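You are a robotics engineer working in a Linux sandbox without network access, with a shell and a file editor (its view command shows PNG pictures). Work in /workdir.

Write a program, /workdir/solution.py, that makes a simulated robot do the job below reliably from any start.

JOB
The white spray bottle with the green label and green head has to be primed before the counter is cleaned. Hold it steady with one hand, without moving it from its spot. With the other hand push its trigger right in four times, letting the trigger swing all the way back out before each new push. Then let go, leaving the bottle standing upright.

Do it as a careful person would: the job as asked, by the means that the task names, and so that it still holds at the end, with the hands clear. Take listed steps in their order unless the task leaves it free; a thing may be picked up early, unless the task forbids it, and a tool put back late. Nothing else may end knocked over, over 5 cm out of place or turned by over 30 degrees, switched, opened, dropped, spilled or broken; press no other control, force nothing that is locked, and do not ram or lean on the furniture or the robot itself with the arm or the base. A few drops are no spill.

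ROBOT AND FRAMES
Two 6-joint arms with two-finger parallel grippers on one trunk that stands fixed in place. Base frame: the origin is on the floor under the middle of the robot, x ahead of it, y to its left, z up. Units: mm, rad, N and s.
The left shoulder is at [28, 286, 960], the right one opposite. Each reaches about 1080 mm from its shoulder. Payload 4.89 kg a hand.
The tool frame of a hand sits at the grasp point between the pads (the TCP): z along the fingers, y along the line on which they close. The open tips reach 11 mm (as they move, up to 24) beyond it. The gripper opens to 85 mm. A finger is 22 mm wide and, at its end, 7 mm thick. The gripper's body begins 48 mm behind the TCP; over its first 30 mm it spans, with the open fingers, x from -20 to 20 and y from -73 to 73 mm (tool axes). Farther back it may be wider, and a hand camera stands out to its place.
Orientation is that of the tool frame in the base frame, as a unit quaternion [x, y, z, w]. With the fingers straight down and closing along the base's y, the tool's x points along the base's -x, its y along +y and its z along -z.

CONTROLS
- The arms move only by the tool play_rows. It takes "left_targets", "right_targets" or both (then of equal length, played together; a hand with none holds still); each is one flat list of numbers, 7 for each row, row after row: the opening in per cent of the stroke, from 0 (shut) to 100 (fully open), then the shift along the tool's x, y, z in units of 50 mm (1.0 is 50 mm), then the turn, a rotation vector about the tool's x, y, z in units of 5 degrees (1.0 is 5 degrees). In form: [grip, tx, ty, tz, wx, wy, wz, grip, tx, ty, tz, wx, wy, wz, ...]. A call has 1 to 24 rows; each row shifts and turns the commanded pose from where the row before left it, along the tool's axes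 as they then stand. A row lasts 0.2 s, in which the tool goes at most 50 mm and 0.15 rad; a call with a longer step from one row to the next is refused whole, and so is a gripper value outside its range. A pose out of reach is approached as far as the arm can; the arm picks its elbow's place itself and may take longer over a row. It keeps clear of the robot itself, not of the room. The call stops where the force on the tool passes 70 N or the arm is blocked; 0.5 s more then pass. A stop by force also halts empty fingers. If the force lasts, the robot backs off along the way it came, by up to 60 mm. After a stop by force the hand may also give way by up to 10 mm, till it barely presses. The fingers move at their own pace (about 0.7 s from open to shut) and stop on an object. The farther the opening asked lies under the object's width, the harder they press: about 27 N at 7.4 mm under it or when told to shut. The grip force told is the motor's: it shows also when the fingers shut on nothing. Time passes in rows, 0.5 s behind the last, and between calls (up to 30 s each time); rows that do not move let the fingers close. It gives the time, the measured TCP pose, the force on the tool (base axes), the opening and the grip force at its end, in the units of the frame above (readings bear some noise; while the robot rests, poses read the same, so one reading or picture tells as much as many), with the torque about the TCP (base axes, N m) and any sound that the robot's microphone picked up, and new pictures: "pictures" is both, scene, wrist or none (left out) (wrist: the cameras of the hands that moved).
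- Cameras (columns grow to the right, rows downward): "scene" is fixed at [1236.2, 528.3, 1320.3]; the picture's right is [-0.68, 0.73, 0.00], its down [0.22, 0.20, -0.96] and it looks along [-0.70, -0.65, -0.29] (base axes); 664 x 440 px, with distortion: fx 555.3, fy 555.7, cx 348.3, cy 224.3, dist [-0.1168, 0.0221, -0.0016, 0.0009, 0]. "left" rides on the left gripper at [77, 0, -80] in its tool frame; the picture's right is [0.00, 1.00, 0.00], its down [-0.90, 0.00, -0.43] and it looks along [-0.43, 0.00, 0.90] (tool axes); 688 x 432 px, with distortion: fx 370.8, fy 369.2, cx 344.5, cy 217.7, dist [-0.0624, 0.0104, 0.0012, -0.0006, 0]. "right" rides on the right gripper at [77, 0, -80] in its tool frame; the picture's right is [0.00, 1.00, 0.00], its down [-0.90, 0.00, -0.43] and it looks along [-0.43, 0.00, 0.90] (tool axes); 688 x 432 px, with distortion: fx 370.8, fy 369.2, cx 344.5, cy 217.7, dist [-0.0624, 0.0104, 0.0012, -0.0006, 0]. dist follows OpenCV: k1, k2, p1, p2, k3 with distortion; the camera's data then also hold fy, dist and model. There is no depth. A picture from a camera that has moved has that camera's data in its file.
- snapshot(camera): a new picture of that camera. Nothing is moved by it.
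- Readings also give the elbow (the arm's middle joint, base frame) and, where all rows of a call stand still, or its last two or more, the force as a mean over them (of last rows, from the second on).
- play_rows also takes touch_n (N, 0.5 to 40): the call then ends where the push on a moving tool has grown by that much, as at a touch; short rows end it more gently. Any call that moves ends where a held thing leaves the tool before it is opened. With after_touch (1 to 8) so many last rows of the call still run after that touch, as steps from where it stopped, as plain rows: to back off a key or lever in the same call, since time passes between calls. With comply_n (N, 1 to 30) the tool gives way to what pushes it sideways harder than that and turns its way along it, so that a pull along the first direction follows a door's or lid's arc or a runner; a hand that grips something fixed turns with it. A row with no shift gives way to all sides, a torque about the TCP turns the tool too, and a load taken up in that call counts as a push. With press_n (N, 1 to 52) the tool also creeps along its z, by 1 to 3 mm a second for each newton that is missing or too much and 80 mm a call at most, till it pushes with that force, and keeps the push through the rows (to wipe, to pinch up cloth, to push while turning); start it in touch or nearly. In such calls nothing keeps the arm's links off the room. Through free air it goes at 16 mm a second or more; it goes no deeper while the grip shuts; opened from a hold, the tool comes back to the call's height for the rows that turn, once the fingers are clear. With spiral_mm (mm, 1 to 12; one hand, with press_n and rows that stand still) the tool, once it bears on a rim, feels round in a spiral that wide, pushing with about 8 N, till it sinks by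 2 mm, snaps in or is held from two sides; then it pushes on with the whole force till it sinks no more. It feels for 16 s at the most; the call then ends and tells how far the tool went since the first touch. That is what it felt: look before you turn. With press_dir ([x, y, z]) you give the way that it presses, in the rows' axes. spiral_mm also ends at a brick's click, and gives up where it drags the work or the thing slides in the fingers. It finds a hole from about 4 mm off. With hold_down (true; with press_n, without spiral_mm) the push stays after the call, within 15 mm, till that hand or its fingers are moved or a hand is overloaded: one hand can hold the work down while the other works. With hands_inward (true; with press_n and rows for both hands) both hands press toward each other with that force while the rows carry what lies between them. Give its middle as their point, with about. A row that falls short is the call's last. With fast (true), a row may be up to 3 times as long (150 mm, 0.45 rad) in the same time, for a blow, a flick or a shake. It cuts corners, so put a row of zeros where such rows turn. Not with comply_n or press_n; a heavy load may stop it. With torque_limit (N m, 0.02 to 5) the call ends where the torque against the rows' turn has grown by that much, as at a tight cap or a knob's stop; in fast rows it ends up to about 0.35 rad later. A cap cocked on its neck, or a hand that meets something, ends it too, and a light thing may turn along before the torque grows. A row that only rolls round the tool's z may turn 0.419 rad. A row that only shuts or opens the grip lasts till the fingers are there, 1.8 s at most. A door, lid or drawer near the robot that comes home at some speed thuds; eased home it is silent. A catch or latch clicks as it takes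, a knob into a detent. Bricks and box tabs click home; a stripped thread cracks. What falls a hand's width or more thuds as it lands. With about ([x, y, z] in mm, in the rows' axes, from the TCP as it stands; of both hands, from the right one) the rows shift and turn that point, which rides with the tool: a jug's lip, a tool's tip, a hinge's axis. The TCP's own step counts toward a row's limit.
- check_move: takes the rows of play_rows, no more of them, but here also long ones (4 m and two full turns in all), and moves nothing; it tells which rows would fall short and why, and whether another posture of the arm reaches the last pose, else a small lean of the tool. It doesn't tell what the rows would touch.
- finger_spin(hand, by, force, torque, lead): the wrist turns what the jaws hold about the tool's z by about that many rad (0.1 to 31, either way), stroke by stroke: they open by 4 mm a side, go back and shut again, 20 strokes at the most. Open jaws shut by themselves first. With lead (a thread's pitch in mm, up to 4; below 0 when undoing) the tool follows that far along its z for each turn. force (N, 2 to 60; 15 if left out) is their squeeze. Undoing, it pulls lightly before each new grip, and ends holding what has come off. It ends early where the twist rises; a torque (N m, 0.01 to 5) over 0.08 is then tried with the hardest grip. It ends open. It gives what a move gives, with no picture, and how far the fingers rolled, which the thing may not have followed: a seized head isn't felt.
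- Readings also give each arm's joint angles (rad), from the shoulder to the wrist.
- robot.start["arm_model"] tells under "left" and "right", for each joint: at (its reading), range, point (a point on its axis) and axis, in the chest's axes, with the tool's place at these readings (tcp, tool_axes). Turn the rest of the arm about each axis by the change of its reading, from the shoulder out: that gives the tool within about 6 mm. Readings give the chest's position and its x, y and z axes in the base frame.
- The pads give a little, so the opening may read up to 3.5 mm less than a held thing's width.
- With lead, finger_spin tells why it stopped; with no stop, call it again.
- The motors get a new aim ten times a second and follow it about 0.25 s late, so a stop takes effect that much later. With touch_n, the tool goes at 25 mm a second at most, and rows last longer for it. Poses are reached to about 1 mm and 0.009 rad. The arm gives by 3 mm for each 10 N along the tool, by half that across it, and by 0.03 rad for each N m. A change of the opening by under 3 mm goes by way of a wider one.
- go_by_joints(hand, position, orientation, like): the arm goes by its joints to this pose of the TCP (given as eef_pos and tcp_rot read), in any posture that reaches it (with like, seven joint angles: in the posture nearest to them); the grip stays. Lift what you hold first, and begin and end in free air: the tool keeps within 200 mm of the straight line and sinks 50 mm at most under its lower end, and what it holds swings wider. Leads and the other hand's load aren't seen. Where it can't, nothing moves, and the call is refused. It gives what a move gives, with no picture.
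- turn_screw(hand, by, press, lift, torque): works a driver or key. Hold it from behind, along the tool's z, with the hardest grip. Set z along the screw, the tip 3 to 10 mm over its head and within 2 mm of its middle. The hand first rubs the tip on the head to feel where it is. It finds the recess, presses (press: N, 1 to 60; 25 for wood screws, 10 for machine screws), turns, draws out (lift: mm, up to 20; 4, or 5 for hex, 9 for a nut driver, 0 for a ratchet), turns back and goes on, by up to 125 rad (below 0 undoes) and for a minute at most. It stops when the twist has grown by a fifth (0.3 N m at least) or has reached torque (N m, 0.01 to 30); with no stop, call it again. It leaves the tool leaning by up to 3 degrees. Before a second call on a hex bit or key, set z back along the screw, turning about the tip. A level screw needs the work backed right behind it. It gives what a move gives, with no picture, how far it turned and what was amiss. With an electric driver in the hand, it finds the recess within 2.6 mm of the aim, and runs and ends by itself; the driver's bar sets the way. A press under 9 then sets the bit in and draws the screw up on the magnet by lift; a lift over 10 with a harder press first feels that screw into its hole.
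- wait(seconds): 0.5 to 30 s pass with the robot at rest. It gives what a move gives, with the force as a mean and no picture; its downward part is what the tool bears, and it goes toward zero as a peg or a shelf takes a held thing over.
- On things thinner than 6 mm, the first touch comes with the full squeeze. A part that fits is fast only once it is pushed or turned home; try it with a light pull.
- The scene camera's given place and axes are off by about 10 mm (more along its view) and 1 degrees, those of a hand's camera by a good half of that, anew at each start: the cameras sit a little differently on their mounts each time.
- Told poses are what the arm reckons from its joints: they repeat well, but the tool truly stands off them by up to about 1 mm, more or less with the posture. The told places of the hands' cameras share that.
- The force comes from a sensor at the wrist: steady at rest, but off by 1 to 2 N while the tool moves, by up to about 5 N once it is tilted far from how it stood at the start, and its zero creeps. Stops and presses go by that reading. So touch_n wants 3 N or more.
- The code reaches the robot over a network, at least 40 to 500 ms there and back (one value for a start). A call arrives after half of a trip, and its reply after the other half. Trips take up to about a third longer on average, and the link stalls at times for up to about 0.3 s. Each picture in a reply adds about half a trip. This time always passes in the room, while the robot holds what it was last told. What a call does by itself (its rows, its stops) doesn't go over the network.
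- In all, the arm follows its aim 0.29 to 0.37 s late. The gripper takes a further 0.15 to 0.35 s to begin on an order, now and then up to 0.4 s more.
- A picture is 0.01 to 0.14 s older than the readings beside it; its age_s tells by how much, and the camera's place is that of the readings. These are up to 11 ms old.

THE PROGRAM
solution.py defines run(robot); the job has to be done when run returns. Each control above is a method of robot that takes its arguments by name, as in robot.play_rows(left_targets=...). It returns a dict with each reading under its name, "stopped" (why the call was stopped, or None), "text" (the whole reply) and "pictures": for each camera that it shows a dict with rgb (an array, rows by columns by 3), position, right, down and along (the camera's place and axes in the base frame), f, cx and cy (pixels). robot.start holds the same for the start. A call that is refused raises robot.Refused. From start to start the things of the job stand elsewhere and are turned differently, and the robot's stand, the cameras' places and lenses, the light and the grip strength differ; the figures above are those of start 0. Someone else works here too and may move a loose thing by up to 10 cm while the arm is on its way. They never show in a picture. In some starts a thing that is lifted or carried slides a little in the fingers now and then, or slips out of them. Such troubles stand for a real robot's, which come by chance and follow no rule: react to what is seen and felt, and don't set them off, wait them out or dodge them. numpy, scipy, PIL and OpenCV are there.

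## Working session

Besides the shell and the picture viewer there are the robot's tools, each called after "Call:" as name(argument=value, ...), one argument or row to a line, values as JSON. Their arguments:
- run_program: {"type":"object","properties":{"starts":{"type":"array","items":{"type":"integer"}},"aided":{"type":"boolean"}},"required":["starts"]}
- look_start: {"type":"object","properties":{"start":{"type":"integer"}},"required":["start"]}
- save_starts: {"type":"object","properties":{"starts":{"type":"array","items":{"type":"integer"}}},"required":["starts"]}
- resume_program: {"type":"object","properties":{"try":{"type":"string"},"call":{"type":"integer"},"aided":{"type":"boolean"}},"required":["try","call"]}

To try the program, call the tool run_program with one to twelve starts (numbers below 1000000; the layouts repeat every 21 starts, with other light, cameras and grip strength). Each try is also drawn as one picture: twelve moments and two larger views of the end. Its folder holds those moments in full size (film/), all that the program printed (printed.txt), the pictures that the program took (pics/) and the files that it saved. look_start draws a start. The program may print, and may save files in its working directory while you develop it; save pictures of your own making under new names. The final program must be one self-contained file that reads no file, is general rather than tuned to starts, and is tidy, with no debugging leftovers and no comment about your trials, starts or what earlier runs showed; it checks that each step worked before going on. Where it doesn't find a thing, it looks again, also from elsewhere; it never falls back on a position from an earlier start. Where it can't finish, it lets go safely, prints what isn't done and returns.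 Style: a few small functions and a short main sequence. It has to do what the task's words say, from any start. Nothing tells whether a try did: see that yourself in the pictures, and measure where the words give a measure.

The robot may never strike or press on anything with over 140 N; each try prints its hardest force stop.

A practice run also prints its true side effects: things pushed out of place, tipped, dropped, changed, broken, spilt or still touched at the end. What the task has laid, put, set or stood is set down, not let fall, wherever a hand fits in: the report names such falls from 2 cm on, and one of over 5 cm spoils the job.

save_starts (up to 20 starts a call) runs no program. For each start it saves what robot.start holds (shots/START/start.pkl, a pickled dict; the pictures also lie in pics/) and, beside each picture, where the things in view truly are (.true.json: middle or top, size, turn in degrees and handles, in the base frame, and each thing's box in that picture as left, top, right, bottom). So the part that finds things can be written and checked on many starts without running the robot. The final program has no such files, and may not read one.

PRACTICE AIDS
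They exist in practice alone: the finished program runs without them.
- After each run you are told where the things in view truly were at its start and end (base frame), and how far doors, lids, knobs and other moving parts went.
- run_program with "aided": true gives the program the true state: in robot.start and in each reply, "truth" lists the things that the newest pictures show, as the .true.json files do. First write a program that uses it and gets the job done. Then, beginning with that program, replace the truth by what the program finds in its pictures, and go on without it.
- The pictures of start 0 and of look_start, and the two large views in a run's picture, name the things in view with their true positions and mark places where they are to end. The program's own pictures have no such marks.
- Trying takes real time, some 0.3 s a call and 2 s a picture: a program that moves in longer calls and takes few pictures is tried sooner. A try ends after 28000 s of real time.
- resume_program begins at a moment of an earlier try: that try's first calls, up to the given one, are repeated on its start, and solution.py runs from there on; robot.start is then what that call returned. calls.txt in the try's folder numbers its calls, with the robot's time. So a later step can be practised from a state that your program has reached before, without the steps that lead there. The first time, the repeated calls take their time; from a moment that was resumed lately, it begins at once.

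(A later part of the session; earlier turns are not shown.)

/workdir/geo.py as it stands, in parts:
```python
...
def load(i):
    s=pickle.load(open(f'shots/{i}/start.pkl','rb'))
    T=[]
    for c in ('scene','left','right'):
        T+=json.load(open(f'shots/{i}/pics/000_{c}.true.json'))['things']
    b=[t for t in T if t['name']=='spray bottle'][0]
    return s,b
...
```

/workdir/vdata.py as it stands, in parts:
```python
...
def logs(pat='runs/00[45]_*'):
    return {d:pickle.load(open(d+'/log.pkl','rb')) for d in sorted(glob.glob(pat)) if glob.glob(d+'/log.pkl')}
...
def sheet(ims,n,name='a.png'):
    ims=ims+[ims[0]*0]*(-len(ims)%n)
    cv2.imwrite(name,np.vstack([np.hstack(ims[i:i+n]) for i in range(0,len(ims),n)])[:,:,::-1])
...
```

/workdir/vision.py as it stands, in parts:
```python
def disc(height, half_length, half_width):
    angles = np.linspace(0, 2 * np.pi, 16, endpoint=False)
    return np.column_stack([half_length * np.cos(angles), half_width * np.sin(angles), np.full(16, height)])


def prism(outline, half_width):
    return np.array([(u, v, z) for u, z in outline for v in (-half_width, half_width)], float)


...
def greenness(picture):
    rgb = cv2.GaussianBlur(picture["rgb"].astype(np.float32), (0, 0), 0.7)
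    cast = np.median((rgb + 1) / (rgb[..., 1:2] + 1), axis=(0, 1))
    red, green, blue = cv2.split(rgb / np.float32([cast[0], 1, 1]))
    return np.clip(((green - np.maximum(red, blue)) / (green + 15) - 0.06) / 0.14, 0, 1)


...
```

```bash
cd /workdir && cat motion.py && cat aided.py
```

```text
class Arms:
    """The robot with its latest readings."""

    def __init__(self, robot):
        self.robot, self.now = robot, robot.start
        self.grip = {"left": 100, "right": 100}

    def joints(self, hand):
        return np.delete(self.now[hand + "_joint angles"], 2)

    def pose(self, hand):
        return np.array(self.now[hand + "_eef_pos"]), Rotation.from_quat(self.now[hand + "_tcp_rot"]).as_matrix()

    def force(self, hand):
        return np.array(self.now.get(hand + "_mean force", self.now[hand + "_ft_force"]))

    def shape(self, hand):
        return OPEN_HAND if self.grip[hand] else SHUT_HAND

    def play(self, hand, steps, **options):
        """Plays (shift in mm, turn in rad) steps, in tool axes; tells whether they ran to their end."""
        rows = [[self.grip[hand], *(shift / 50), *(np.degrees(turn) / 5)] for shift, turn in steps]
        for first in range(0, len(rows), 24):
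            targets = np.ravel(rows[first:first + 24]).tolist()
            self.now = self.robot.play_rows(**{hand + "_targets": targets}, pictures="none", **options)
            if self.now["stopped"]:
                print('stopped', self.now["stopped"])
                return False
        return True

    def follow(self, hand, poses, pace=40, **options):
        steps, (p0, r0) = [], self.pose(hand)
        for p1, r1 in poses:
            turn = Rotation.from_matrix(r0.T @ r1).as_rotvec()
            count = int(max(np.linalg.norm(p1 - p0) / pace, np.linalg.norm(turn) / 0.14)) + 1
            for i in range(count):
                axes = r0 @ Rotation.from_rotvec(turn * i / count).as_matrix()
                steps.append((axes.T @ (p1 - p0) / count, turn / count))
            p0, r0 = p1, r1
        done = self.play(hand, steps, **options)

        return done and np.linalg.norm(self.pose(hand)[0] - p0) < 8

    def shift(self, hand, by, pace=2.0, rest=0, **options):
        count = int(np.linalg.norm(by) / pace) + 1
        step = (self.pose(hand)[1].T @ by / count, np.zeros(3))
        return self.play(hand, [step] * count + [(np.zeros(3), np.zeros(3))] * rest, **options)

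    def set_grip(self, hand, opening):
        self.grip[hand] = opening
        self.shift(hand, np.zeros(3), rest=1)
        return self.now[hand + "_finger_gap"]


def other(hand):
    return "left" if hand == "right" else "right"


def route(arms, hand, goal, bottle):
    """Joint samples from here to the goal, clear of the bottle, the counter and the other arm."""
    start, shape = arms.joints(hand), arms.shape(hand)
    things = arm_balls(other(hand), arms.joints(other(hand)), arms.shape(other(hand)))
    floor = -np.inf
    if bottle is not None:
        things, floor = np.vstack([things, placed(BOTTLE_BALLS, bottle[:3], bottle_axes(bottle))]), bottle[2] + 40

    def room(q):
        arm = arm_balls(hand, q, shape)
        return min(clearance(arm, things), (arm[:, 2] - arm[:, 3])[arm[:, 0] > 300].min() - floor)

    def line(a, b):
        return list(np.linspace(a, b, 2 + int(np.abs(b - a).max() / 0.1))[1:])

    need = min(50, room(start) - 3, room(goal) - 3)
    rng = np.random.default_rng(0)
    for spread in np.linspace(0, 0.6, 300):
        via = np.clip((start + goal) / 2 + spread * rng.normal(size=6), JOINT_MIN + 0.1, JOINT_MAX - 0.1)
        path = line(start, via) + line(via, goal)
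        if all(room(q) > need for q in path):

            return path
    return None


def travel(arms, goals, bottle):
    """Takes the hands to their goal poses, one after the other, in an order that is free."""
    waiting = dict(goals)
    while waiting:
        for hand, pose in waiting.items():
            path = route(arms, hand, inverse(hand, *pose), bottle)
            if path:
                break
        else:
            raise Trouble("no free way for the arms")
        if not arms.follow(hand, [forward(hand, q)[:2] for q in path]):
            raise Trouble(f"the {hand} arm did not get through")
        del waiting[hand]


def lookout(hand, turn=0):
    z = direction(18 + turn * MIRROR[hand][1], 44) * MIRROR[hand]
    return np.array([480.0, -230.0, 1320.0]) * MIRROR[hand], tool_axes(z, -UP)


def pose_at(bottle, place, back=0.0, out=0.0):
    axes = bottle_axes(bottle) @ place[1]
    return bottle[:3] + bottle_axes(bottle) @ (place[0] + [out, 0, 0]) - back * axes[:, 2], axes

import pickle
LOG=[]
def tr(o):
    T=o.get('truth') or []
    b=[t for t in T if t['name']=='spray bottle']; g=[t for t in T if 'trigger' in t['name']]
    return (b[0] if b else None),(g[0] if g else None)
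def look(arms,tag,cams=('left','right','scene')):
    pics={};b=g=None
    for c in cams:
        o=arms.robot.snapshot(camera=c); pics[c]=o['pictures'][c]
        b1,g1=tr(o); b=b1 or b; g=g1 or g
    LOG.append(dict(tag=tag,pics=pics,b=b,g=g,now={k:v for k,v in arms.now.items() if k!='pictures'}))
    pickle.dump(LOG,open('log.pkl','wb'))
    phi=b['yaw']+180; c=np.array(b['centre'])-135*UP-2.5*direction(phi)
    print('LOOK',tag,arms.now['t'],b['centre'],b['yaw'],b['tilt'],g and g['now'])
    return np.r_[c,phi]
def run(robot):
    arms=Arms(robot)
    print('START',tr(robot.start)[0])
    for hand in MIRROR:
        p,R=arms.pose(hand); arms.follow(hand,[(np.r_[p[:2],1300],R)])
    travel(arms,{h:lookout(h) for h in MIRROR},None)
    bottle=look(arms,'survey')
    for k in range(4):
        holder,hold,pusher,push=plan(bottle,True)
        arms.set_grip(pusher,0); arms.set_grip(holder,100)
        travel(arms,{holder:pose_at(bottle,hold,STAND_OFF),pusher:pose_at(bottle,push,STAND_OFF,15)},bottle)
        b2=look(arms,'standoff')
        moved=np.abs(b2-bottle).max()>5; bottle=b2
        if moved: print('MOVED'); continue
        arms.follow(holder,[pose_at(bottle,hold)],pace=10)
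        b2=look(arms,'in',(holder,pusher))
        moved=np.abs(b2-bottle).max()>5; bottle=b2
        if not moved: break
        print('MOVED'); arms.shift(holder,-120*arms.pose(holder)[1][:,2],20)
    print('gap',arms.set_grip(holder,0),arms.force(holder),arms.now[holder+'_grasp_force'])
    down=int(robot.start['left_eef_pos'][0])%2
    G=arms.force(holder)
    if down: arms.shift(holder,-2*UP,rest=2)
    print('DOWN',down,arms.force(holder)-G)
    arms.follow(pusher,[pose_at(bottle,push,0,12)],pace=15)
    bottle=look(arms,'pre',(pusher,))
    u=direction(bottle[3]); B=bottle_axes(bottle)
    arms.shift(pusher,0*u,rest=2)
    P0,H0=arms.pose(pusher)[0],arms.pose(holder)[0]; F0,G0=arms.force(pusher),arms.force(holder)
    for k in range(4):
        n=0; clicked=0
        for step in [16]+[1.9]*14:
            arms.shift(pusher,-u*step,rest=2); n+=step
            F=(arms.force(pusher)-F0)@B
            heard=[l for l in arms.now['text'].split('\n') if 'heard' in l]
            if k in (0,3): print('PUSH',round(n),np.round((arms.pose(pusher)[0]-P0-arms.pose(holder)[0]+H0)@B,1)[0],np.round((arms.pose(holder)[0]-H0)@B,1)[0],np.round(F,1),np.round((arms.force(holder)-G0)@B,1),[x and x.get('now',x['centre']) for x in tr(arms.now)],heard,arms.now.get('heard'))
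            if F[0]>18 or (clicked and F[0]>13.5): break
            clicked=clicked or heard
        arms.shift(pusher,u*n,8)
        print('BACK',np.round((arms.pose(pusher)[0]-P0)@B,1),np.round((arms.force(pusher)-F0)@B,1),[x and (x.get('now',x['centre']),x.get('tilt')) for x in tr(arms.now)],arms.now.get('heard'))
    arms.follow(pusher,[pose_at(bottle,push,STAND_OFF,15)],pace=20)
    arms.set_grip(holder,100)
    arms.follow(holder,[pose_at(bottle,hold,STAND_OFF)],pace=20)
    look(arms,'end',(holder,pusher))
```

```bash
cd /workdir && cat vision.py && cat vdata.py && cat tfit.py && cat tmodel.py
```

```text
def disc(height, half_length, half_width):
    angles = np.linspace(0, 2 * np.pi, 16, endpoint=False)
    return np.column_stack([half_length * np.cos(angles), half_width * np.sin(angles), np.full(16, height)])


def prism(outline, half_width):
    return np.array([(u, v, z) for u, z in outline for v in (-half_width, half_width)], float)


# Convex pieces of the bottle's top as (is green, corners): x toward the nozzle, z up from the foot, under the neck.
PIECES = [
    (1, np.vstack([disc(208, 16.5, 16.5), disc(228, 16.5, 16.5)])),
    (1, np.vstack([disc(228, 11, 11), disc(238, 11, 11)])),
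    (1, prism([(45, 249), (58, 249), (58, 267), (45, 267)], 9.5)),
    (1, prism([(32, 243), (40, 246), (47, 222), (39, 222)], 6.5)),
    (1, prism([(39, 222), (47, 222), (44, 202), (38, 202)], 6.5)),
    (0, prism([(22, 240), (45, 247), (45, 270), (22, 269)], 12.5)),
    (0, prism([(0, 238), (22, 240), (22, 269), (0, 269)], 12.5)),
    (0, prism([(-18, 236), (0, 238), (0, 269), (-18, 268)], 12.5)),
    (0, prism([(-18, 236), (-18, 268), (-31, 263), (-40, 231), (-34, 226)], 12.5)),
    (0, np.vstack([disc(185, 14, 14), disc(208, 14, 14)])),
]
HEAD_MIDDLE = np.array([15.0, 0.0, 235.0])
PATCH, GRAIN = 150, 0.75


def greenness(picture):
    rgb = cv2.GaussianBlur(picture["rgb"].astype(np.float32), (0, 0), 0.7)
    cast = np.median((rgb + 1) / (rgb[..., 1:2] + 1), axis=(0, 1))
    red, green, blue = cv2.split(rgb / np.float32([cast[0], 1, 1]))
    return np.clip(((green - np.maximum(red, blue)) / (green + 15) - 0.06) / 0.14, 0, 1)


def sample(picture, image, points):
    """The image's values where the camera sees these points (rows by columns by 3); 0 out of view."""
    x, y, depth = np.moveaxis((points - picture["position"]) @ np.array([picture[k] for k in ("right", "down", "along")]).T, -1, 0)
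    x, y = (np.clip(c / np.maximum(depth, 1), -1.5, 1.5) for c in (x, y))
    k1, k2, p1, p2, k3 = picture["dist"]
    r2 = x * x + y * y
    gain = 1 + r2 * (k1 + r2 * (k2 + r2 * k3))
    column = picture["cx"] + picture["f"] * (x * gain + 2 * p1 * x * y + p2 * (r2 + 2 * x * x))
    row = picture["cy"] + picture["fy"] * (y * gain + 2 * p2 * x * y + p1 * (r2 + 2 * y * y))
    return cv2.remap(image, column.astype(np.float32), row.astype(np.float32), cv2.INTER_LINEAR) * (depth > 20)


class View:
    """A square through the bottle's head that faces one camera: the green seen on it and the green expected."""

    def __init__(self, picture, bottle):
        self.eye = np.array(picture["position"])
        ray = bottle[:3] + bottle_axes(bottle) @ HEAD_MIDDLE - self.eye
        self.range = np.linalg.norm(ray)
        self.axes = tool_axes(ray / self.range, np.array(picture["right"]))
        self.size = int(PATCH / GRAIN)
        across, down = (np.indices((self.size, self.size))[::-1] - self.size / 2) * GRAIN
        self.points = self.eye + ray + across[..., None] * self.axes[:, 0] + down[..., None] * self.axes[:, 1]
        self.seen = sample(picture, greenness(picture), self.points).astype(np.float32)

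    def expected(self, bottle, slip=0.0):
        turn, origin = bottle_axes(bottle).T @ self.axes, (bottle[:3] - self.eye) @ self.axes + slip
        pieces = [(green, corners @ turn + origin) for green, corners in PIECES]
        image = np.zeros((self.size, self.size), np.float32)
        for green, corners in sorted(pieces, key=lambda piece: -np.linalg.norm(piece[1].mean(axis=0))):
            outline = corners[:, :2] / corners[:, 2:] * self.range / GRAIN + self.size / 2
            cv2.fillConvexPoly(image, cv2.convexHull(np.int32(np.round(16 * outline))), green, shift=4)
        return image


TIP_CORNER = np.array([11.0, 42.6, 11.0])


def camera_error(pictures, position, axes):
    """How far a hand's camera sits from its told place (tool axes), judged by where it sees the open fingertips.

    The pictures show the open fingers before different backgrounds; the last one was taken at the given pose."""
    greys = [np.float32(picture["rgb"].max(axis=2)) for picture in pictures]
    light = np.max([np.minimum(grey / np.percentile(grey, 80), 0.9) for grey in greys], axis=0)
    xs, ys = np.arange(-15, 32, 0.25), np.arange(25, 68, 0.25)
    corner = np.ones((44, 36), np.float32)
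    corner[:32, 12:] = 0
    found = []
    for side in (-1, 1):
        plane = np.stack(np.broadcast_arrays(xs[:, None], side * ys, TIP_CORNER[2]), axis=-1)
        match = cv2.matchTemplate(sample(pictures[-1], np.float32(light), position + plane @ axes.T), corner, cv2.TM_CCOEFF)
        column, row = cv2.minMaxLoc(match)[3]
        found.append(plane[row + 32, column + 12])
    scale = (found[1][1] - found[0][1]) / (2 * TIP_CORNER[1])
    told = (pictures[-1]["position"] - position) @ axes
    error = TIP_CORNER * [1, 0, 1] - (np.mean(found, axis=0) - told) / scale - told
    return error if abs(found[0][0] - found[1][0]) < 3 and np.linalg.norm(error) < 18 else np.zeros(3)


def mismatch(views, bottle, slips, blur):
    parts = []
    for view, slip in zip(views, slips):
        difference = view.expected(bottle, np.append(slip, 0)) - view.seen
        step = int(max(1, blur / GRAIN))
        parts.append(cv2.GaussianBlur(difference, (0, 0), blur / GRAIN)[::step, ::step].ravel() * step * GRAIN)
    return np.concatenate(parts)


def fit(pictures, bottle, blurs=(6, 3, 1.5)):
    """Moves the model onto the green in the pictures; gives its pose and how well the two then overlap (0 to 1)."""
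    views = [View(picture, bottle) for picture in pictures]
    state = np.append(bottle, np.zeros(2 * len(views)))

    def residual(x, blur):
        return np.append(mismatch(views, x[:4], x[4:].reshape(-1, 2), blur), 1.0 * x[4:])

    for blur in blurs:
        for _ in range(4):
            nudges = np.eye(len(state)) * blur / 2
            slopes = np.column_stack([(residual(state + d, blur) - residual(state - d, blur)) / blur for d in nudges])
            state -= np.linalg.solve(slopes.T @ slopes + 0.01 * np.eye(len(state)), slopes.T @ residual(state, blur))
    expected = np.array([view.expected(state[:4], np.append(slip, 0)) for view, slip in zip(views, state[4:].reshape(-1, 2))])
    seen = np.array([view.seen for view in views])
    return state[:4], (expected * seen).sum() / (expected.sum() + 1), views, expected, state
import pickle,glob,sys
exec(open('core.py').read()+open('vision.py').read())
def tb(e):
    b=e['b']; phi=b['yaw']+180
    return np.r_[np.array(b['centre'])-135*UP-2.5*direction(phi),phi]
def logs(pat='runs/00[45]_*'):
    return {d:pickle.load(open(d+'/log.pkl','rb')) for d in sorted(glob.glob(pat)) if glob.glob(d+'/log.pkl')}
def overlay(pic,V,exp,S=2):
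    im=np.dstack([sample(pic,pic['rgb'][...,k].astype(np.float32),V.points) for k in range(3)])
    im=cv2.resize((255*(im/255)**.6).astype('uint8'),None,fx=S,fy=S,interpolation=cv2.INTER_CUBIC)
    for m,col in ((V.seen,(0,0,255)),(exp,(255,0,0))):
        cs,_=cv2.findContours((cv2.resize(m,None,fx=S,fy=S)>.5).astype('uint8'),cv2.RETR_LIST,cv2.CHAIN_APPROX_NONE); cv2.drawContours(im,cs,-1,col,1)
    return im
def sheet(ims,n,name='a.png'):
    ims=ims+[ims[0]*0]*(-len(ims)%n)
    cv2.imwrite(name,np.vstack([np.hstack(ims[i:i+n]) for i in range(0,len(ims),n)])[:,:,::-1])
if __name__=='__main__':
    ims=[]
    for d,L in logs().items():
        e=[e for e in L if e['tag']=='standoff'][0]
        for c in ('left','right'):
            V=View(e['pics'][c],tb(e)); ims.append(overlay(e['pics'][c],V,V.expected(tb(e))))
    sheet(ims,5)
def epose(e,h): return np.array(e['now'][h+'_eef_pos']),Rotation.from_quat(e['now'][h+'_tcp_rot']).as_matrix()
def calib(d,L):
    n=int(d.split('start')[1])
    import json
    out={}
    for h in MIRROR:
        p=json.load(open(f'{d}/pics/000_{h}.json')); p['rgb']=cv2.imread(f'{d}/pics/000_{h}.png')[:,:,::-1]
        sv=[e for e in L if e['tag'] in('steep','survey')][:2]
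        out[h]=camera_error([p]+[e['pics'][h] for e in sv],*epose(sv[-1],h))
    return out
def cpics(e,C): return [dict(e['pics'][h],position=e['pics'][h]['position']+epose(e,h)[1]@C[h]) for h in MIRROR if h in e['pics']]
def perr(f,t): return np.r_[(f[:3]-t[:3])@bottle_axes(t),(f[3]-t[3]+180)%360-180]
from vdata import *
import time
np.set_printoptions(precision=1,suppress=True,linewidth=200)
ims=[];E={}
rng=np.random.default_rng(0)
for d,L in logs(sys.argv[1]).items():
    C=calib(d,L); s=f"{d[5:]:12} {C['left']} {C['right']}"
    for tag in ('survey','standoff','in'):
        e=[e for e in L if e['tag']==tag][0]; P=cpics(e,C); t0=time.time()
        f,q,V,X,st=fit(P,tb(e)+rng.normal(size=4)*4)
        s+=f'\n      {tag:9} {perr(f,tb(e))} q {q:.2f} slips {st[4:]} {time.time()-t0:.1f}s'; E.setdefault(tag,[]).append(perr(f,tb(e)))
        if tag==sys.argv[2]: ims+=[overlay(p,v,x) for p,v,x in zip(P,V,X)]
    if len(sys.argv)>3: print(s)
for k,v in E.items(): print(k,np.mean(v,0),np.std(v,0),np.abs(v).max(0))
sheet(ims[:20],5)
import vdata
from vdata import *
np.set_printoptions(precision=1,suppress=True,linewidth=200)
errs=[]
for i in range(40):
    st=pickle.load(open(f'shots/{i}/start.pkl','rb'))
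    for h in MIRROR:
        e=camera_error([st['pictures'][h]],*epose({'now':st},h))
        if e.any(): errs.append(e)
print(len(errs),np.median(errs,0),np.mean(errs,0),np.std(errs,0))
names='cr c0 c1 sr n0 n1 nz0 nz1 nw tw t0a t0b t1a t1b t1z t2a t2b t2z hz hf ex ez'.split()
p0=np.array([16.5,208,228,11,45,58,249,267,9.5,6.5,32,40,39,47,222,38,44,202,0,0,0,0.])
def build(p):
    cr,c0,c1,sr,n0,n1,nz0,nz1,nw,tw,t0a,t0b,t1a,t1b,t1z,t2a,t2b,t2z,hz,hf,ex,ez=p
    return [(1, np.vstack([disc(c0, cr, cr), disc(c1, cr, cr)])),
    (1, np.vstack([disc(c1, sr, sr), disc(238+hz, sr, sr)])),
    (1, prism([(n0, nz0), (n1, nz0), (n1, nz1), (n0, nz1)], nw)),
    (1, prism([(t0a, 243+hf), (t0b, 245+hf), (t1b, t1z), (t1a, t1z)], tw)),
    (1, prism([(t1a, t1z), (t1b, t1z), (t2b, t2z), (t2a, t2z)], tw)),
    (0, prism([(22, 240+hf), (n0-1, 247+hf), (n0-1, 269.5), (22, 269)], 11.5)),
    (0, prism([(0, 238+hz), (22, 240+hf), (22, 269), (0, 268)], 11.5)),
    (0, prism([(-18, 236+hz), (0, 238+hz), (0, 268), (-18, 267)], 11.5)),
    (0, prism([(-18, 236+hz), (-18, 267), (-31, 262), (-40, 231), (-34, 226)], 11.5)),
    (0, np.vstack([disc(185, 13.5, 13.5), disc(c0, 13.5, 13.5)]))]
items=[]
for d,L in logs(sys.argv[1]).items():
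    C=calib(d,L)
    for tag in ('standoff','in'):
        es=[e for e in L if e['tag']==tag]
        if not es: continue
        e=es[-1]
        for h,p in zip([h for h in MIRROR if h in e['pics']],cpics(e,C)):
            V=View(p,tb(e)); items.append((V,tb(e),epose(e,h)[1]))
def res(it,p,s,blur):
    V,t,A=it
    slip=np.append(s,0)-(A@[p[-2],0,p[-1]])@V.axes
    d=V.expected(t,slip)-V.seen
    return np.append(cv2.GaussianBlur(d,(0,0),blur/GRAIN)[::2,::2].ravel()*1.5,s*2)
p=p0.copy(); S=np.zeros((len(items),2))
for it,blur in enumerate([4,4,3,2,2,1.5,1.5,1.5,1.5,1.5]):
    n=len(p); H=np.eye(n)*3; g=3*(p-p0); tot=0; keep=[]
    models=[(build(p+d),build(p-d)) for d in np.eye(n)*.6]
    for k,I in enumerate(items):
        vdata.PIECES=build(p); r=res(I,p,S[k],blur); tot+=r@r
        Js=np.column_stack([(res(I,p,S[k]+d,blur)-res(I,p,S[k]-d,blur))/1.2 for d in np.eye(2)*.6])
        Jp=[]
        for (a,b),d in zip(models,np.eye(n)*.6):
            vdata.PIECES=a; ra=res(I,p+d,S[k],blur); vdata.PIECES=b; Jp.append((ra-res(I,p-d,S[k],blur))/1.2)
        Jp=np.column_stack(Jp); Si=np.linalg.inv(Js.T@Js); B=Js.T@Jp
        H+=Jp.T@Jp-B.T@Si@B; g+=Jp.T@r-B.T@Si@(Js.T@r); keep.append((Si,B,Js.T@r))
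    dp=-np.linalg.solve(H,g); p+=dp
    for k,(Si,B,gs) in enumerate(keep): S[k]-=Si@(gs+B@dp)
    print(round(tot),np.std(S,0),np.mean(S,0))
print(dict(zip(names,np.round(p,1).tolist())))
```

```bash
cd /workdir && cp vision.py vision_old.py && python - <<'E'
s=open('vision.py').read()
a=s.index('PIECES = ['); b=s.index('HEAD_MIDDLE')
s=s[:a]+'''PIECES = [
    (1, np.vstack([disc(208, 15.3), disc(226, 15.3)])),
    (1, np.vstack([disc(226, 9.4), disc(238, 9.4)])),
    (1, prism([(45.4, 252.7), (56.5, 252.7), (56.5, 265), (45.4, 265)], 7.5)),
    (1, prism([(32.6, 243.7), (38.5, 245.7), (46.2, 221.3), (40.2, 221.3)], 5.8)),
    (1, prism([(40.2, 221.3), (46.2, 221.3), (43.5, 201.7), (38.9, 201.7)], 5.8)),
    (0, prism([(22, 240.7), (44.4, 247.7), (44.4, 269.5), (22, 269)], 11.5)),
    (0, prism([(0, 238), (22, 240.7), (22, 269), (0, 268)], 11.5)),
    (0, prism([(-18, 236), (0, 238), (0, 268), (-18, 267)], 11.5)),
    (0, prism([(-18, 236), (-18, 267), (-31, 262), (-40, 231), (-34, 226)], 11.5)),
    (0, np.vstack([disc(185, 13.5), disc(208, 13.5)])),
]
'''+s[b:]
s=s.replace('''def disc(height, half_length, half_width):''','def disc(height, radius):').replace('half_length * np.cos(angles), half_width * np.sin(angles)','radius * np.cos(angles), radius * np.sin(angles)')
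s=s.replace('TIP_CORNER = np.array([11.0, 42.6, 11.0])','TIP_CORNER = np.array([8.8, 42.6, 11.0])').replace('np.linalg.norm(error) < 18','np.linalg.norm(error) < 22')
open('vision.py','w').write(s)
E
python tfit.py 'runs/00[345]*' standoff v
```

```text
004_start0   [-1.4  0.   5.6] [-7.9 -1.3  2.6]
      survey    [-0.8 -5.2 -1.7 -0.4] q 0.79 slips [-1.5  1.4  1.1 -0.7] 0.2s
      standoff  [-1.7 -1.4  0.1 -1.1] q 0.90 slips [-0.6  0.   0.4 -0.1] 0.2s
      in        [-0.3 -0.6 -0.9 -0. ] q 0.89 slips [-1.2 -0.5  0.4  0.3] 0.2s
004_start11  [-0.4  6.4  3.2] [-1.7  2.6  6.2]
      survey    [-3.7  3.9 -2.9 -1. ] q 0.81 slips [-0.   4.1 -0.2 -4.2] 0.2s
      standoff  [-0.2  2.1 -3.3 -0.7] q 0.92 slips [-0.3 -0.8  0.5  0.3] 0.2s
      in        [ 1.1  2.3 -3.3 -1.6] q 0.80 slips [ 0.   1.5 -0.4  0.2] 0.2s
004_start13  [ 3.7 -4.8 -2.4] [-2.2  3.2  8. ]
      survey    [ 3.4  7.2 -4.6  3.1] q 0.66 slips [-1.4 -0.8  0.9  1.6] 0.2s
      standoff  [ 2.3 -0.1  0.1  0.8] q 0.90 slips [-0.5 -1.4 -0.8  1. ] 0.2s
      in        [ 3.1 -0.4  0.2 -1. ] q 0.93 slips [-0.7 -0.9 -0.5  0.6] 0.2s
004_start2   [-4.  -1.6 10.8] [ 5.8 -2.6 -4.1]
      survey    [5.3 0.7 0.2 1.8] q 0.84 slips [-0.4  1.3  0.6 -1.2] 0.2s
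      standoff  [ 2.2 -0.4 -0.2 -0.4] q 0.97 slips [ 0.2 -0.3  0.6 -0.3] 0.2s
      in        [ 2.2 -2.7 -1.4 -1. ] q 0.97 slips [-0.   0.  -0.3  0.1] 0.2s
005_start1   [-0.  -0.1 11.2] [ 1.3  1.2 -6.2]
      survey    [-8.9 -0.8 -1.   0. ] q 0.87 slips [-0.6 -0.2 -0.2  0.3] 0.2s
      standoff  [-0.9 -1.5  1.   0.9] q 0.93 slips [ 0.   0.5  0.1 -0.4] 0.2s
      in        [-0.4 -0.9  0.   1.1] q 0.94 slips [ 0.3  0.1 -0.2  0.4] 0.2s
005_start3   [ 1.3 -0.6 -0.5] [5.7 6.3 3.4]
      survey    [-1.3  3.3  2.5 -2.4] q 0.78 slips [-0.2 -0.3  2.1  1.4] 0.2s
      standoff  [-0.6  1.7 -0.1 -0.2] q 0.91 slips [-1.2  0.6  0.2  0.8] 0.2s
      in        [-1.3  1.4  0.7  0.3] q 0.92 slips [-0.5  0.   0.2 -0. ] 0.2s
005_start4   [ 4.2 -1.5 -3.6] [ 3.1 -0.3 -7.7]
      survey    [ 0.2 -4.1  1.1  1. ] q 0.90 slips [-0.7 -0.9 -0.1  0.6] 0.2s
      standoff  [ 1.  -1.4  1.5 -0.5] q 0.89 slips [ 0.2 -0.1  1.9 -0.4] 0.2s
      in        [ 0.9 -1.9  2.1 -1.2] q 0.86 slips [-0.1 -0.5 -0.   0.3] 0.2s
005_start5   [-0.1  2.8 10.2] [ 4.3 -4.8  3.9]
      survey    [-3.1 -0.3 -3.9 -0.8] q 0.93 slips [ 0.  -2.1 -0.8  1.1] 0.2s
      standoff  [-0.9  1.7  0.1 -1.6] q 0.90 slips [ 0.7 -0.5 -0.5  0.2] 0.2s
      in        [-0.4 -0.   2.2 -1. ] q 0.90 slips [-1.4 -0.2 -1.7 -1.3] 0.2s
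005_start6   [ 4.3 -0.4 -7.8] [-3.3 -1.6 -5.3]
      survey    [-8.7  1.6 -5.5  1.3] q 0.82 slips [-0.6  1.6  2.1 -2.1] 0.2s
      standoff  [ 0.1 -1.5 -1.2 -1. ] q 0.91 slips [-0.5 -0.5 -0.8 -0.4] 0.2s
      in        [ 0.3  2.5 -0.3 -0.6] q 0.84 slips [ 0.  -2.2  1.8 -0.5] 0.2s
005_start7   [-0.4  3.3 -0.7] [ 3.1 -3.4 -3.5]
      survey    [-4.2 -0.4 -3.6 -3.8] q 0.79 slips [ 0.3 -2.3  1.   2.2] 0.2s
      standoff  [-1.5 -0.7 -1.5 -0. ] q 0.95 slips [-0.6 -0.6  0.4  1.2] 0.2s
      in        [-0.7  0.6 -1.5 -0.4] q 0.96 slips [-0.9 -1.  -0.4  1.3] 0.2s
survey [-2.2  0.6 -1.9 -0.1] [4.4 3.5 2.5 1.9] [8.9 7.2 5.5 3.8]
standoff [-0.  -0.1 -0.3 -0.4] [1.4 1.4 1.3 0.7] [2.3 2.1 3.3 1.6]
in [ 0.4  0.  -0.2 -0.5] [1.3 1.6 1.6 0.8] [3.1 2.7 3.3 1.6]
```

View /workdir/a.png

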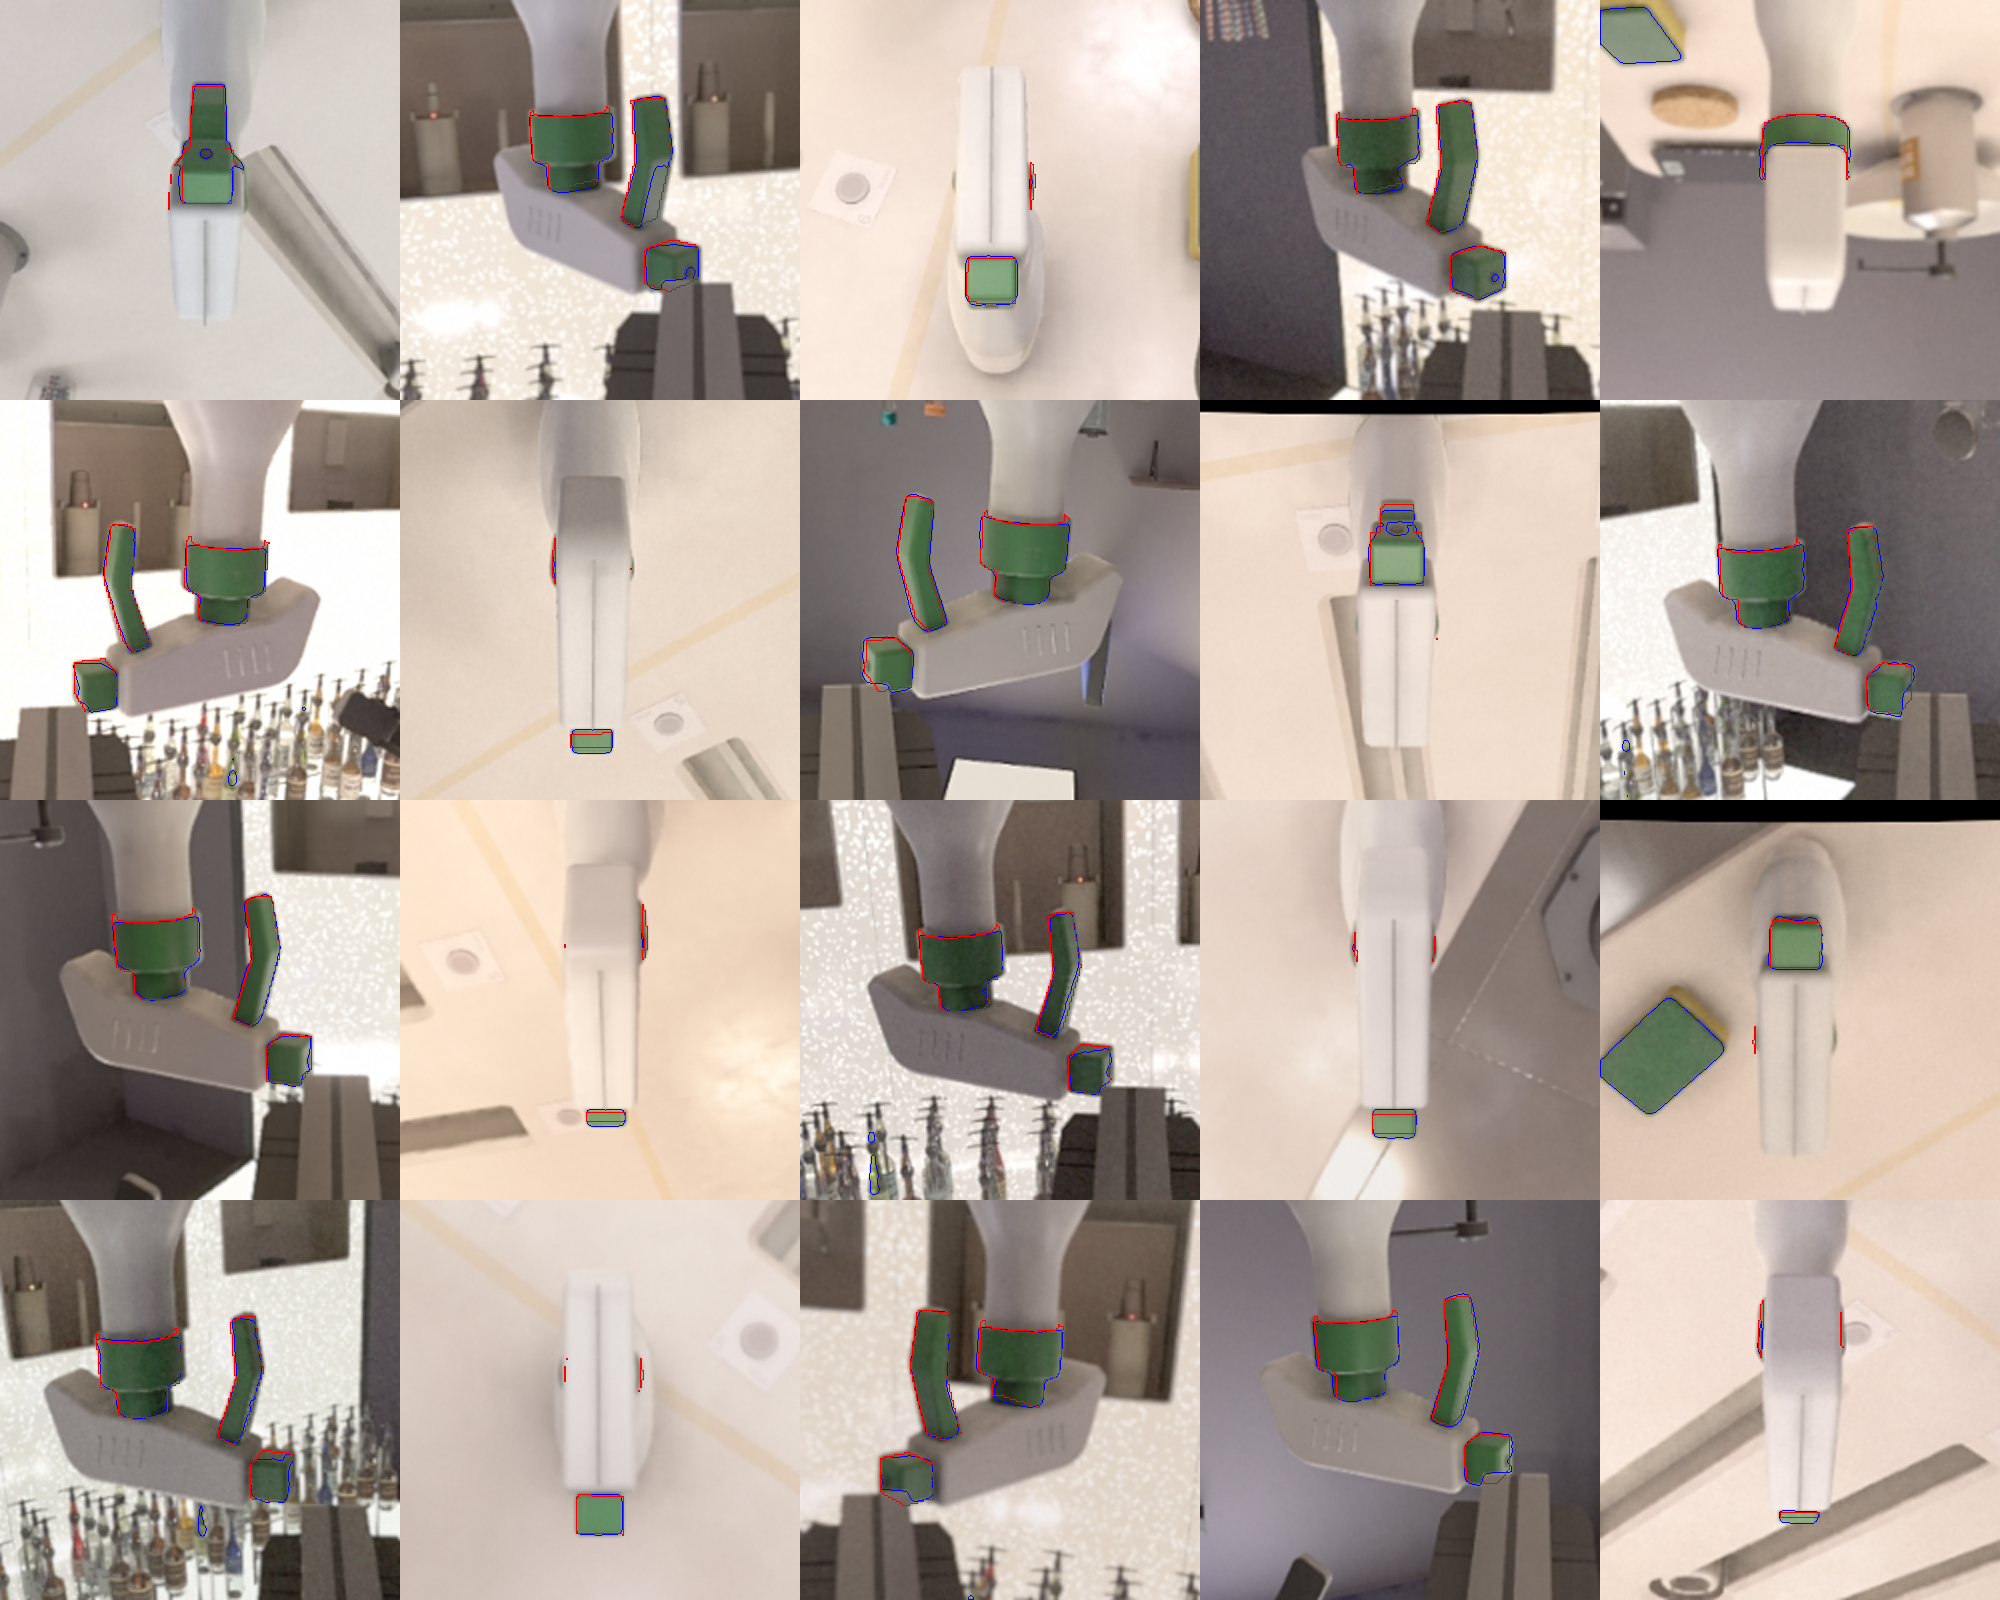

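```bash
cd /workdir && cat > tsv.py <<'E'
from vdata import *
ims=[]
for d,L in list(logs(sys.argv[1]).items())[:6]:
    e=[e for e in L if e['tag']==sys.argv[2]][0]
    for c in ('left','right','scene'):
        if c not in e['pics']: continue
        p=e['pics'][c]; im=p['rgb'].copy()
        cs,_=cv2.findContours((greenness(p)>.5).astype('uint8'),cv2.RETR_LIST,cv2.CHAIN_APPROX_NONE); cv2.drawContours(im,cs,-1,(255,0,0),1)
        ims.append(cv2.resize(im,(600,380)))
sheet(ims,3)
E
python tsv.py 'runs/00[45]*' survey; python - <<'E'
import pickle
L=pickle.load(open('/workdir/runs/005_start7/log.pkl','rb'))
print({k:v for k,v in L[1]['now'].items() if k!='truth'})
print({k:(v if k!='rgb' else v.shape) for k,v in L[1]['pics']['scene'].items()})
E
```

```text
{'stopped': None, 'text': "t: 20.4\nleft_eef_pos: [886.2, 74.6, 1129.6]\nleft_tcp_rot: [0.397, 0.655, -0.332, 0.55]\nleft_ft_force: [-1.6, -1.1, -0.6]\nleft_moment: [-0.08, -0.1, 0.26]\nleft_finger_gap: 0.0\nleft_grasp_force: 27.2\nleft_joint angles: [0.0, 0.859, 0.0, 1.131, 3.199, 0.511, -0.319]\nleft_elbow: [381.9, 412.8, 1238.2]\nright_eef_pos: [847.0, -130.3, 1261.0]\nright_tcp_rot: [-0.354, 0.899, 0.092, 0.24]\nright_ft_force: [-0.8, -1.2, -0.3]\nright_moment: [0.14, -0.13, 0.04]\nright_finger_gap: 85.2\nright_grasp_force: 0.1\nright_joint angles: [0.105, 0.644, 0.0, 0.59, 1.665, 1.271, -0.581]\nright_elbow: [313.1, -386.0, 1300.1]\nleft joints allow a turn about the tool's z of: [2.618, -3.316]\nchest position: [0.0, -0.1, 960.1]\nchest axes: [[1.0, -0.0001, -0.0001], [0.0001, 1.0, 0.0], [0.0001, 0.0, 1.0]]", 't': 20.4, 'left_eef_pos': [886.2, 74.6, 1129.6], 'left_tcp_rot': [0.397, 0.655, -0.332, 0.55], 'left_ft_force': [-1.6, -1.1, -0.6], 'left_moment': [-0.08, -0.1, 0.26], 'left_finger_gap': 0.0, 'left_grasp_force':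 27.2, 'left_joint angles': [0.0, 0.859, 0.0, 1.131, 3.199, 0.511, -0.319], 'left_elbow': [381.9, 412.8, 1238.2], 'right_eef_pos': [847.0, -130.3, 1261.0], 'right_tcp_rot': [-0.354, 0.899, 0.092, 0.24], 'right_ft_force': [-0.8, -1.2, -0.3], 'right_moment': [0.14, -0.13, 0.04], 'right_finger_gap': 85.2, 'right_grasp_force': 0.1, 'right_joint angles': [0.105, 0.644, 0.0, 0.59, 1.665, 1.271, -0.581], 'right_elbow': [313.1, -386.0, 1300.1], "left joints allow a turn about the tool's z of": [2.618, -3.316], 'chest position': [0.0, -0.1, 960.1], 'chest axes': [[1.0, -0.0001, -0.0001], [0.0001, 1.0, 0.0], [0.0001, 0.0, 1.0]]}
{'position': array([ 207.2,  782.4, 1690.4]), 'right': array([-0.8554, -0.518 ,  0.    ]), 'down': array([-0.2474,  0.4085, -0.8786]), 'along': array([ 0.4551, -0.7515, -0.4776]), 'f': 555.3, 'cx': 348.3, 'cy': 224.3, 'fy': 555.7, 'dist': array([-0.1168,  0.0221, -0.0016,  0.0009,  0.    ]), 'model': 'radial', 'age_s': 0.084, 'rgb': (440, 664, 3)}
```

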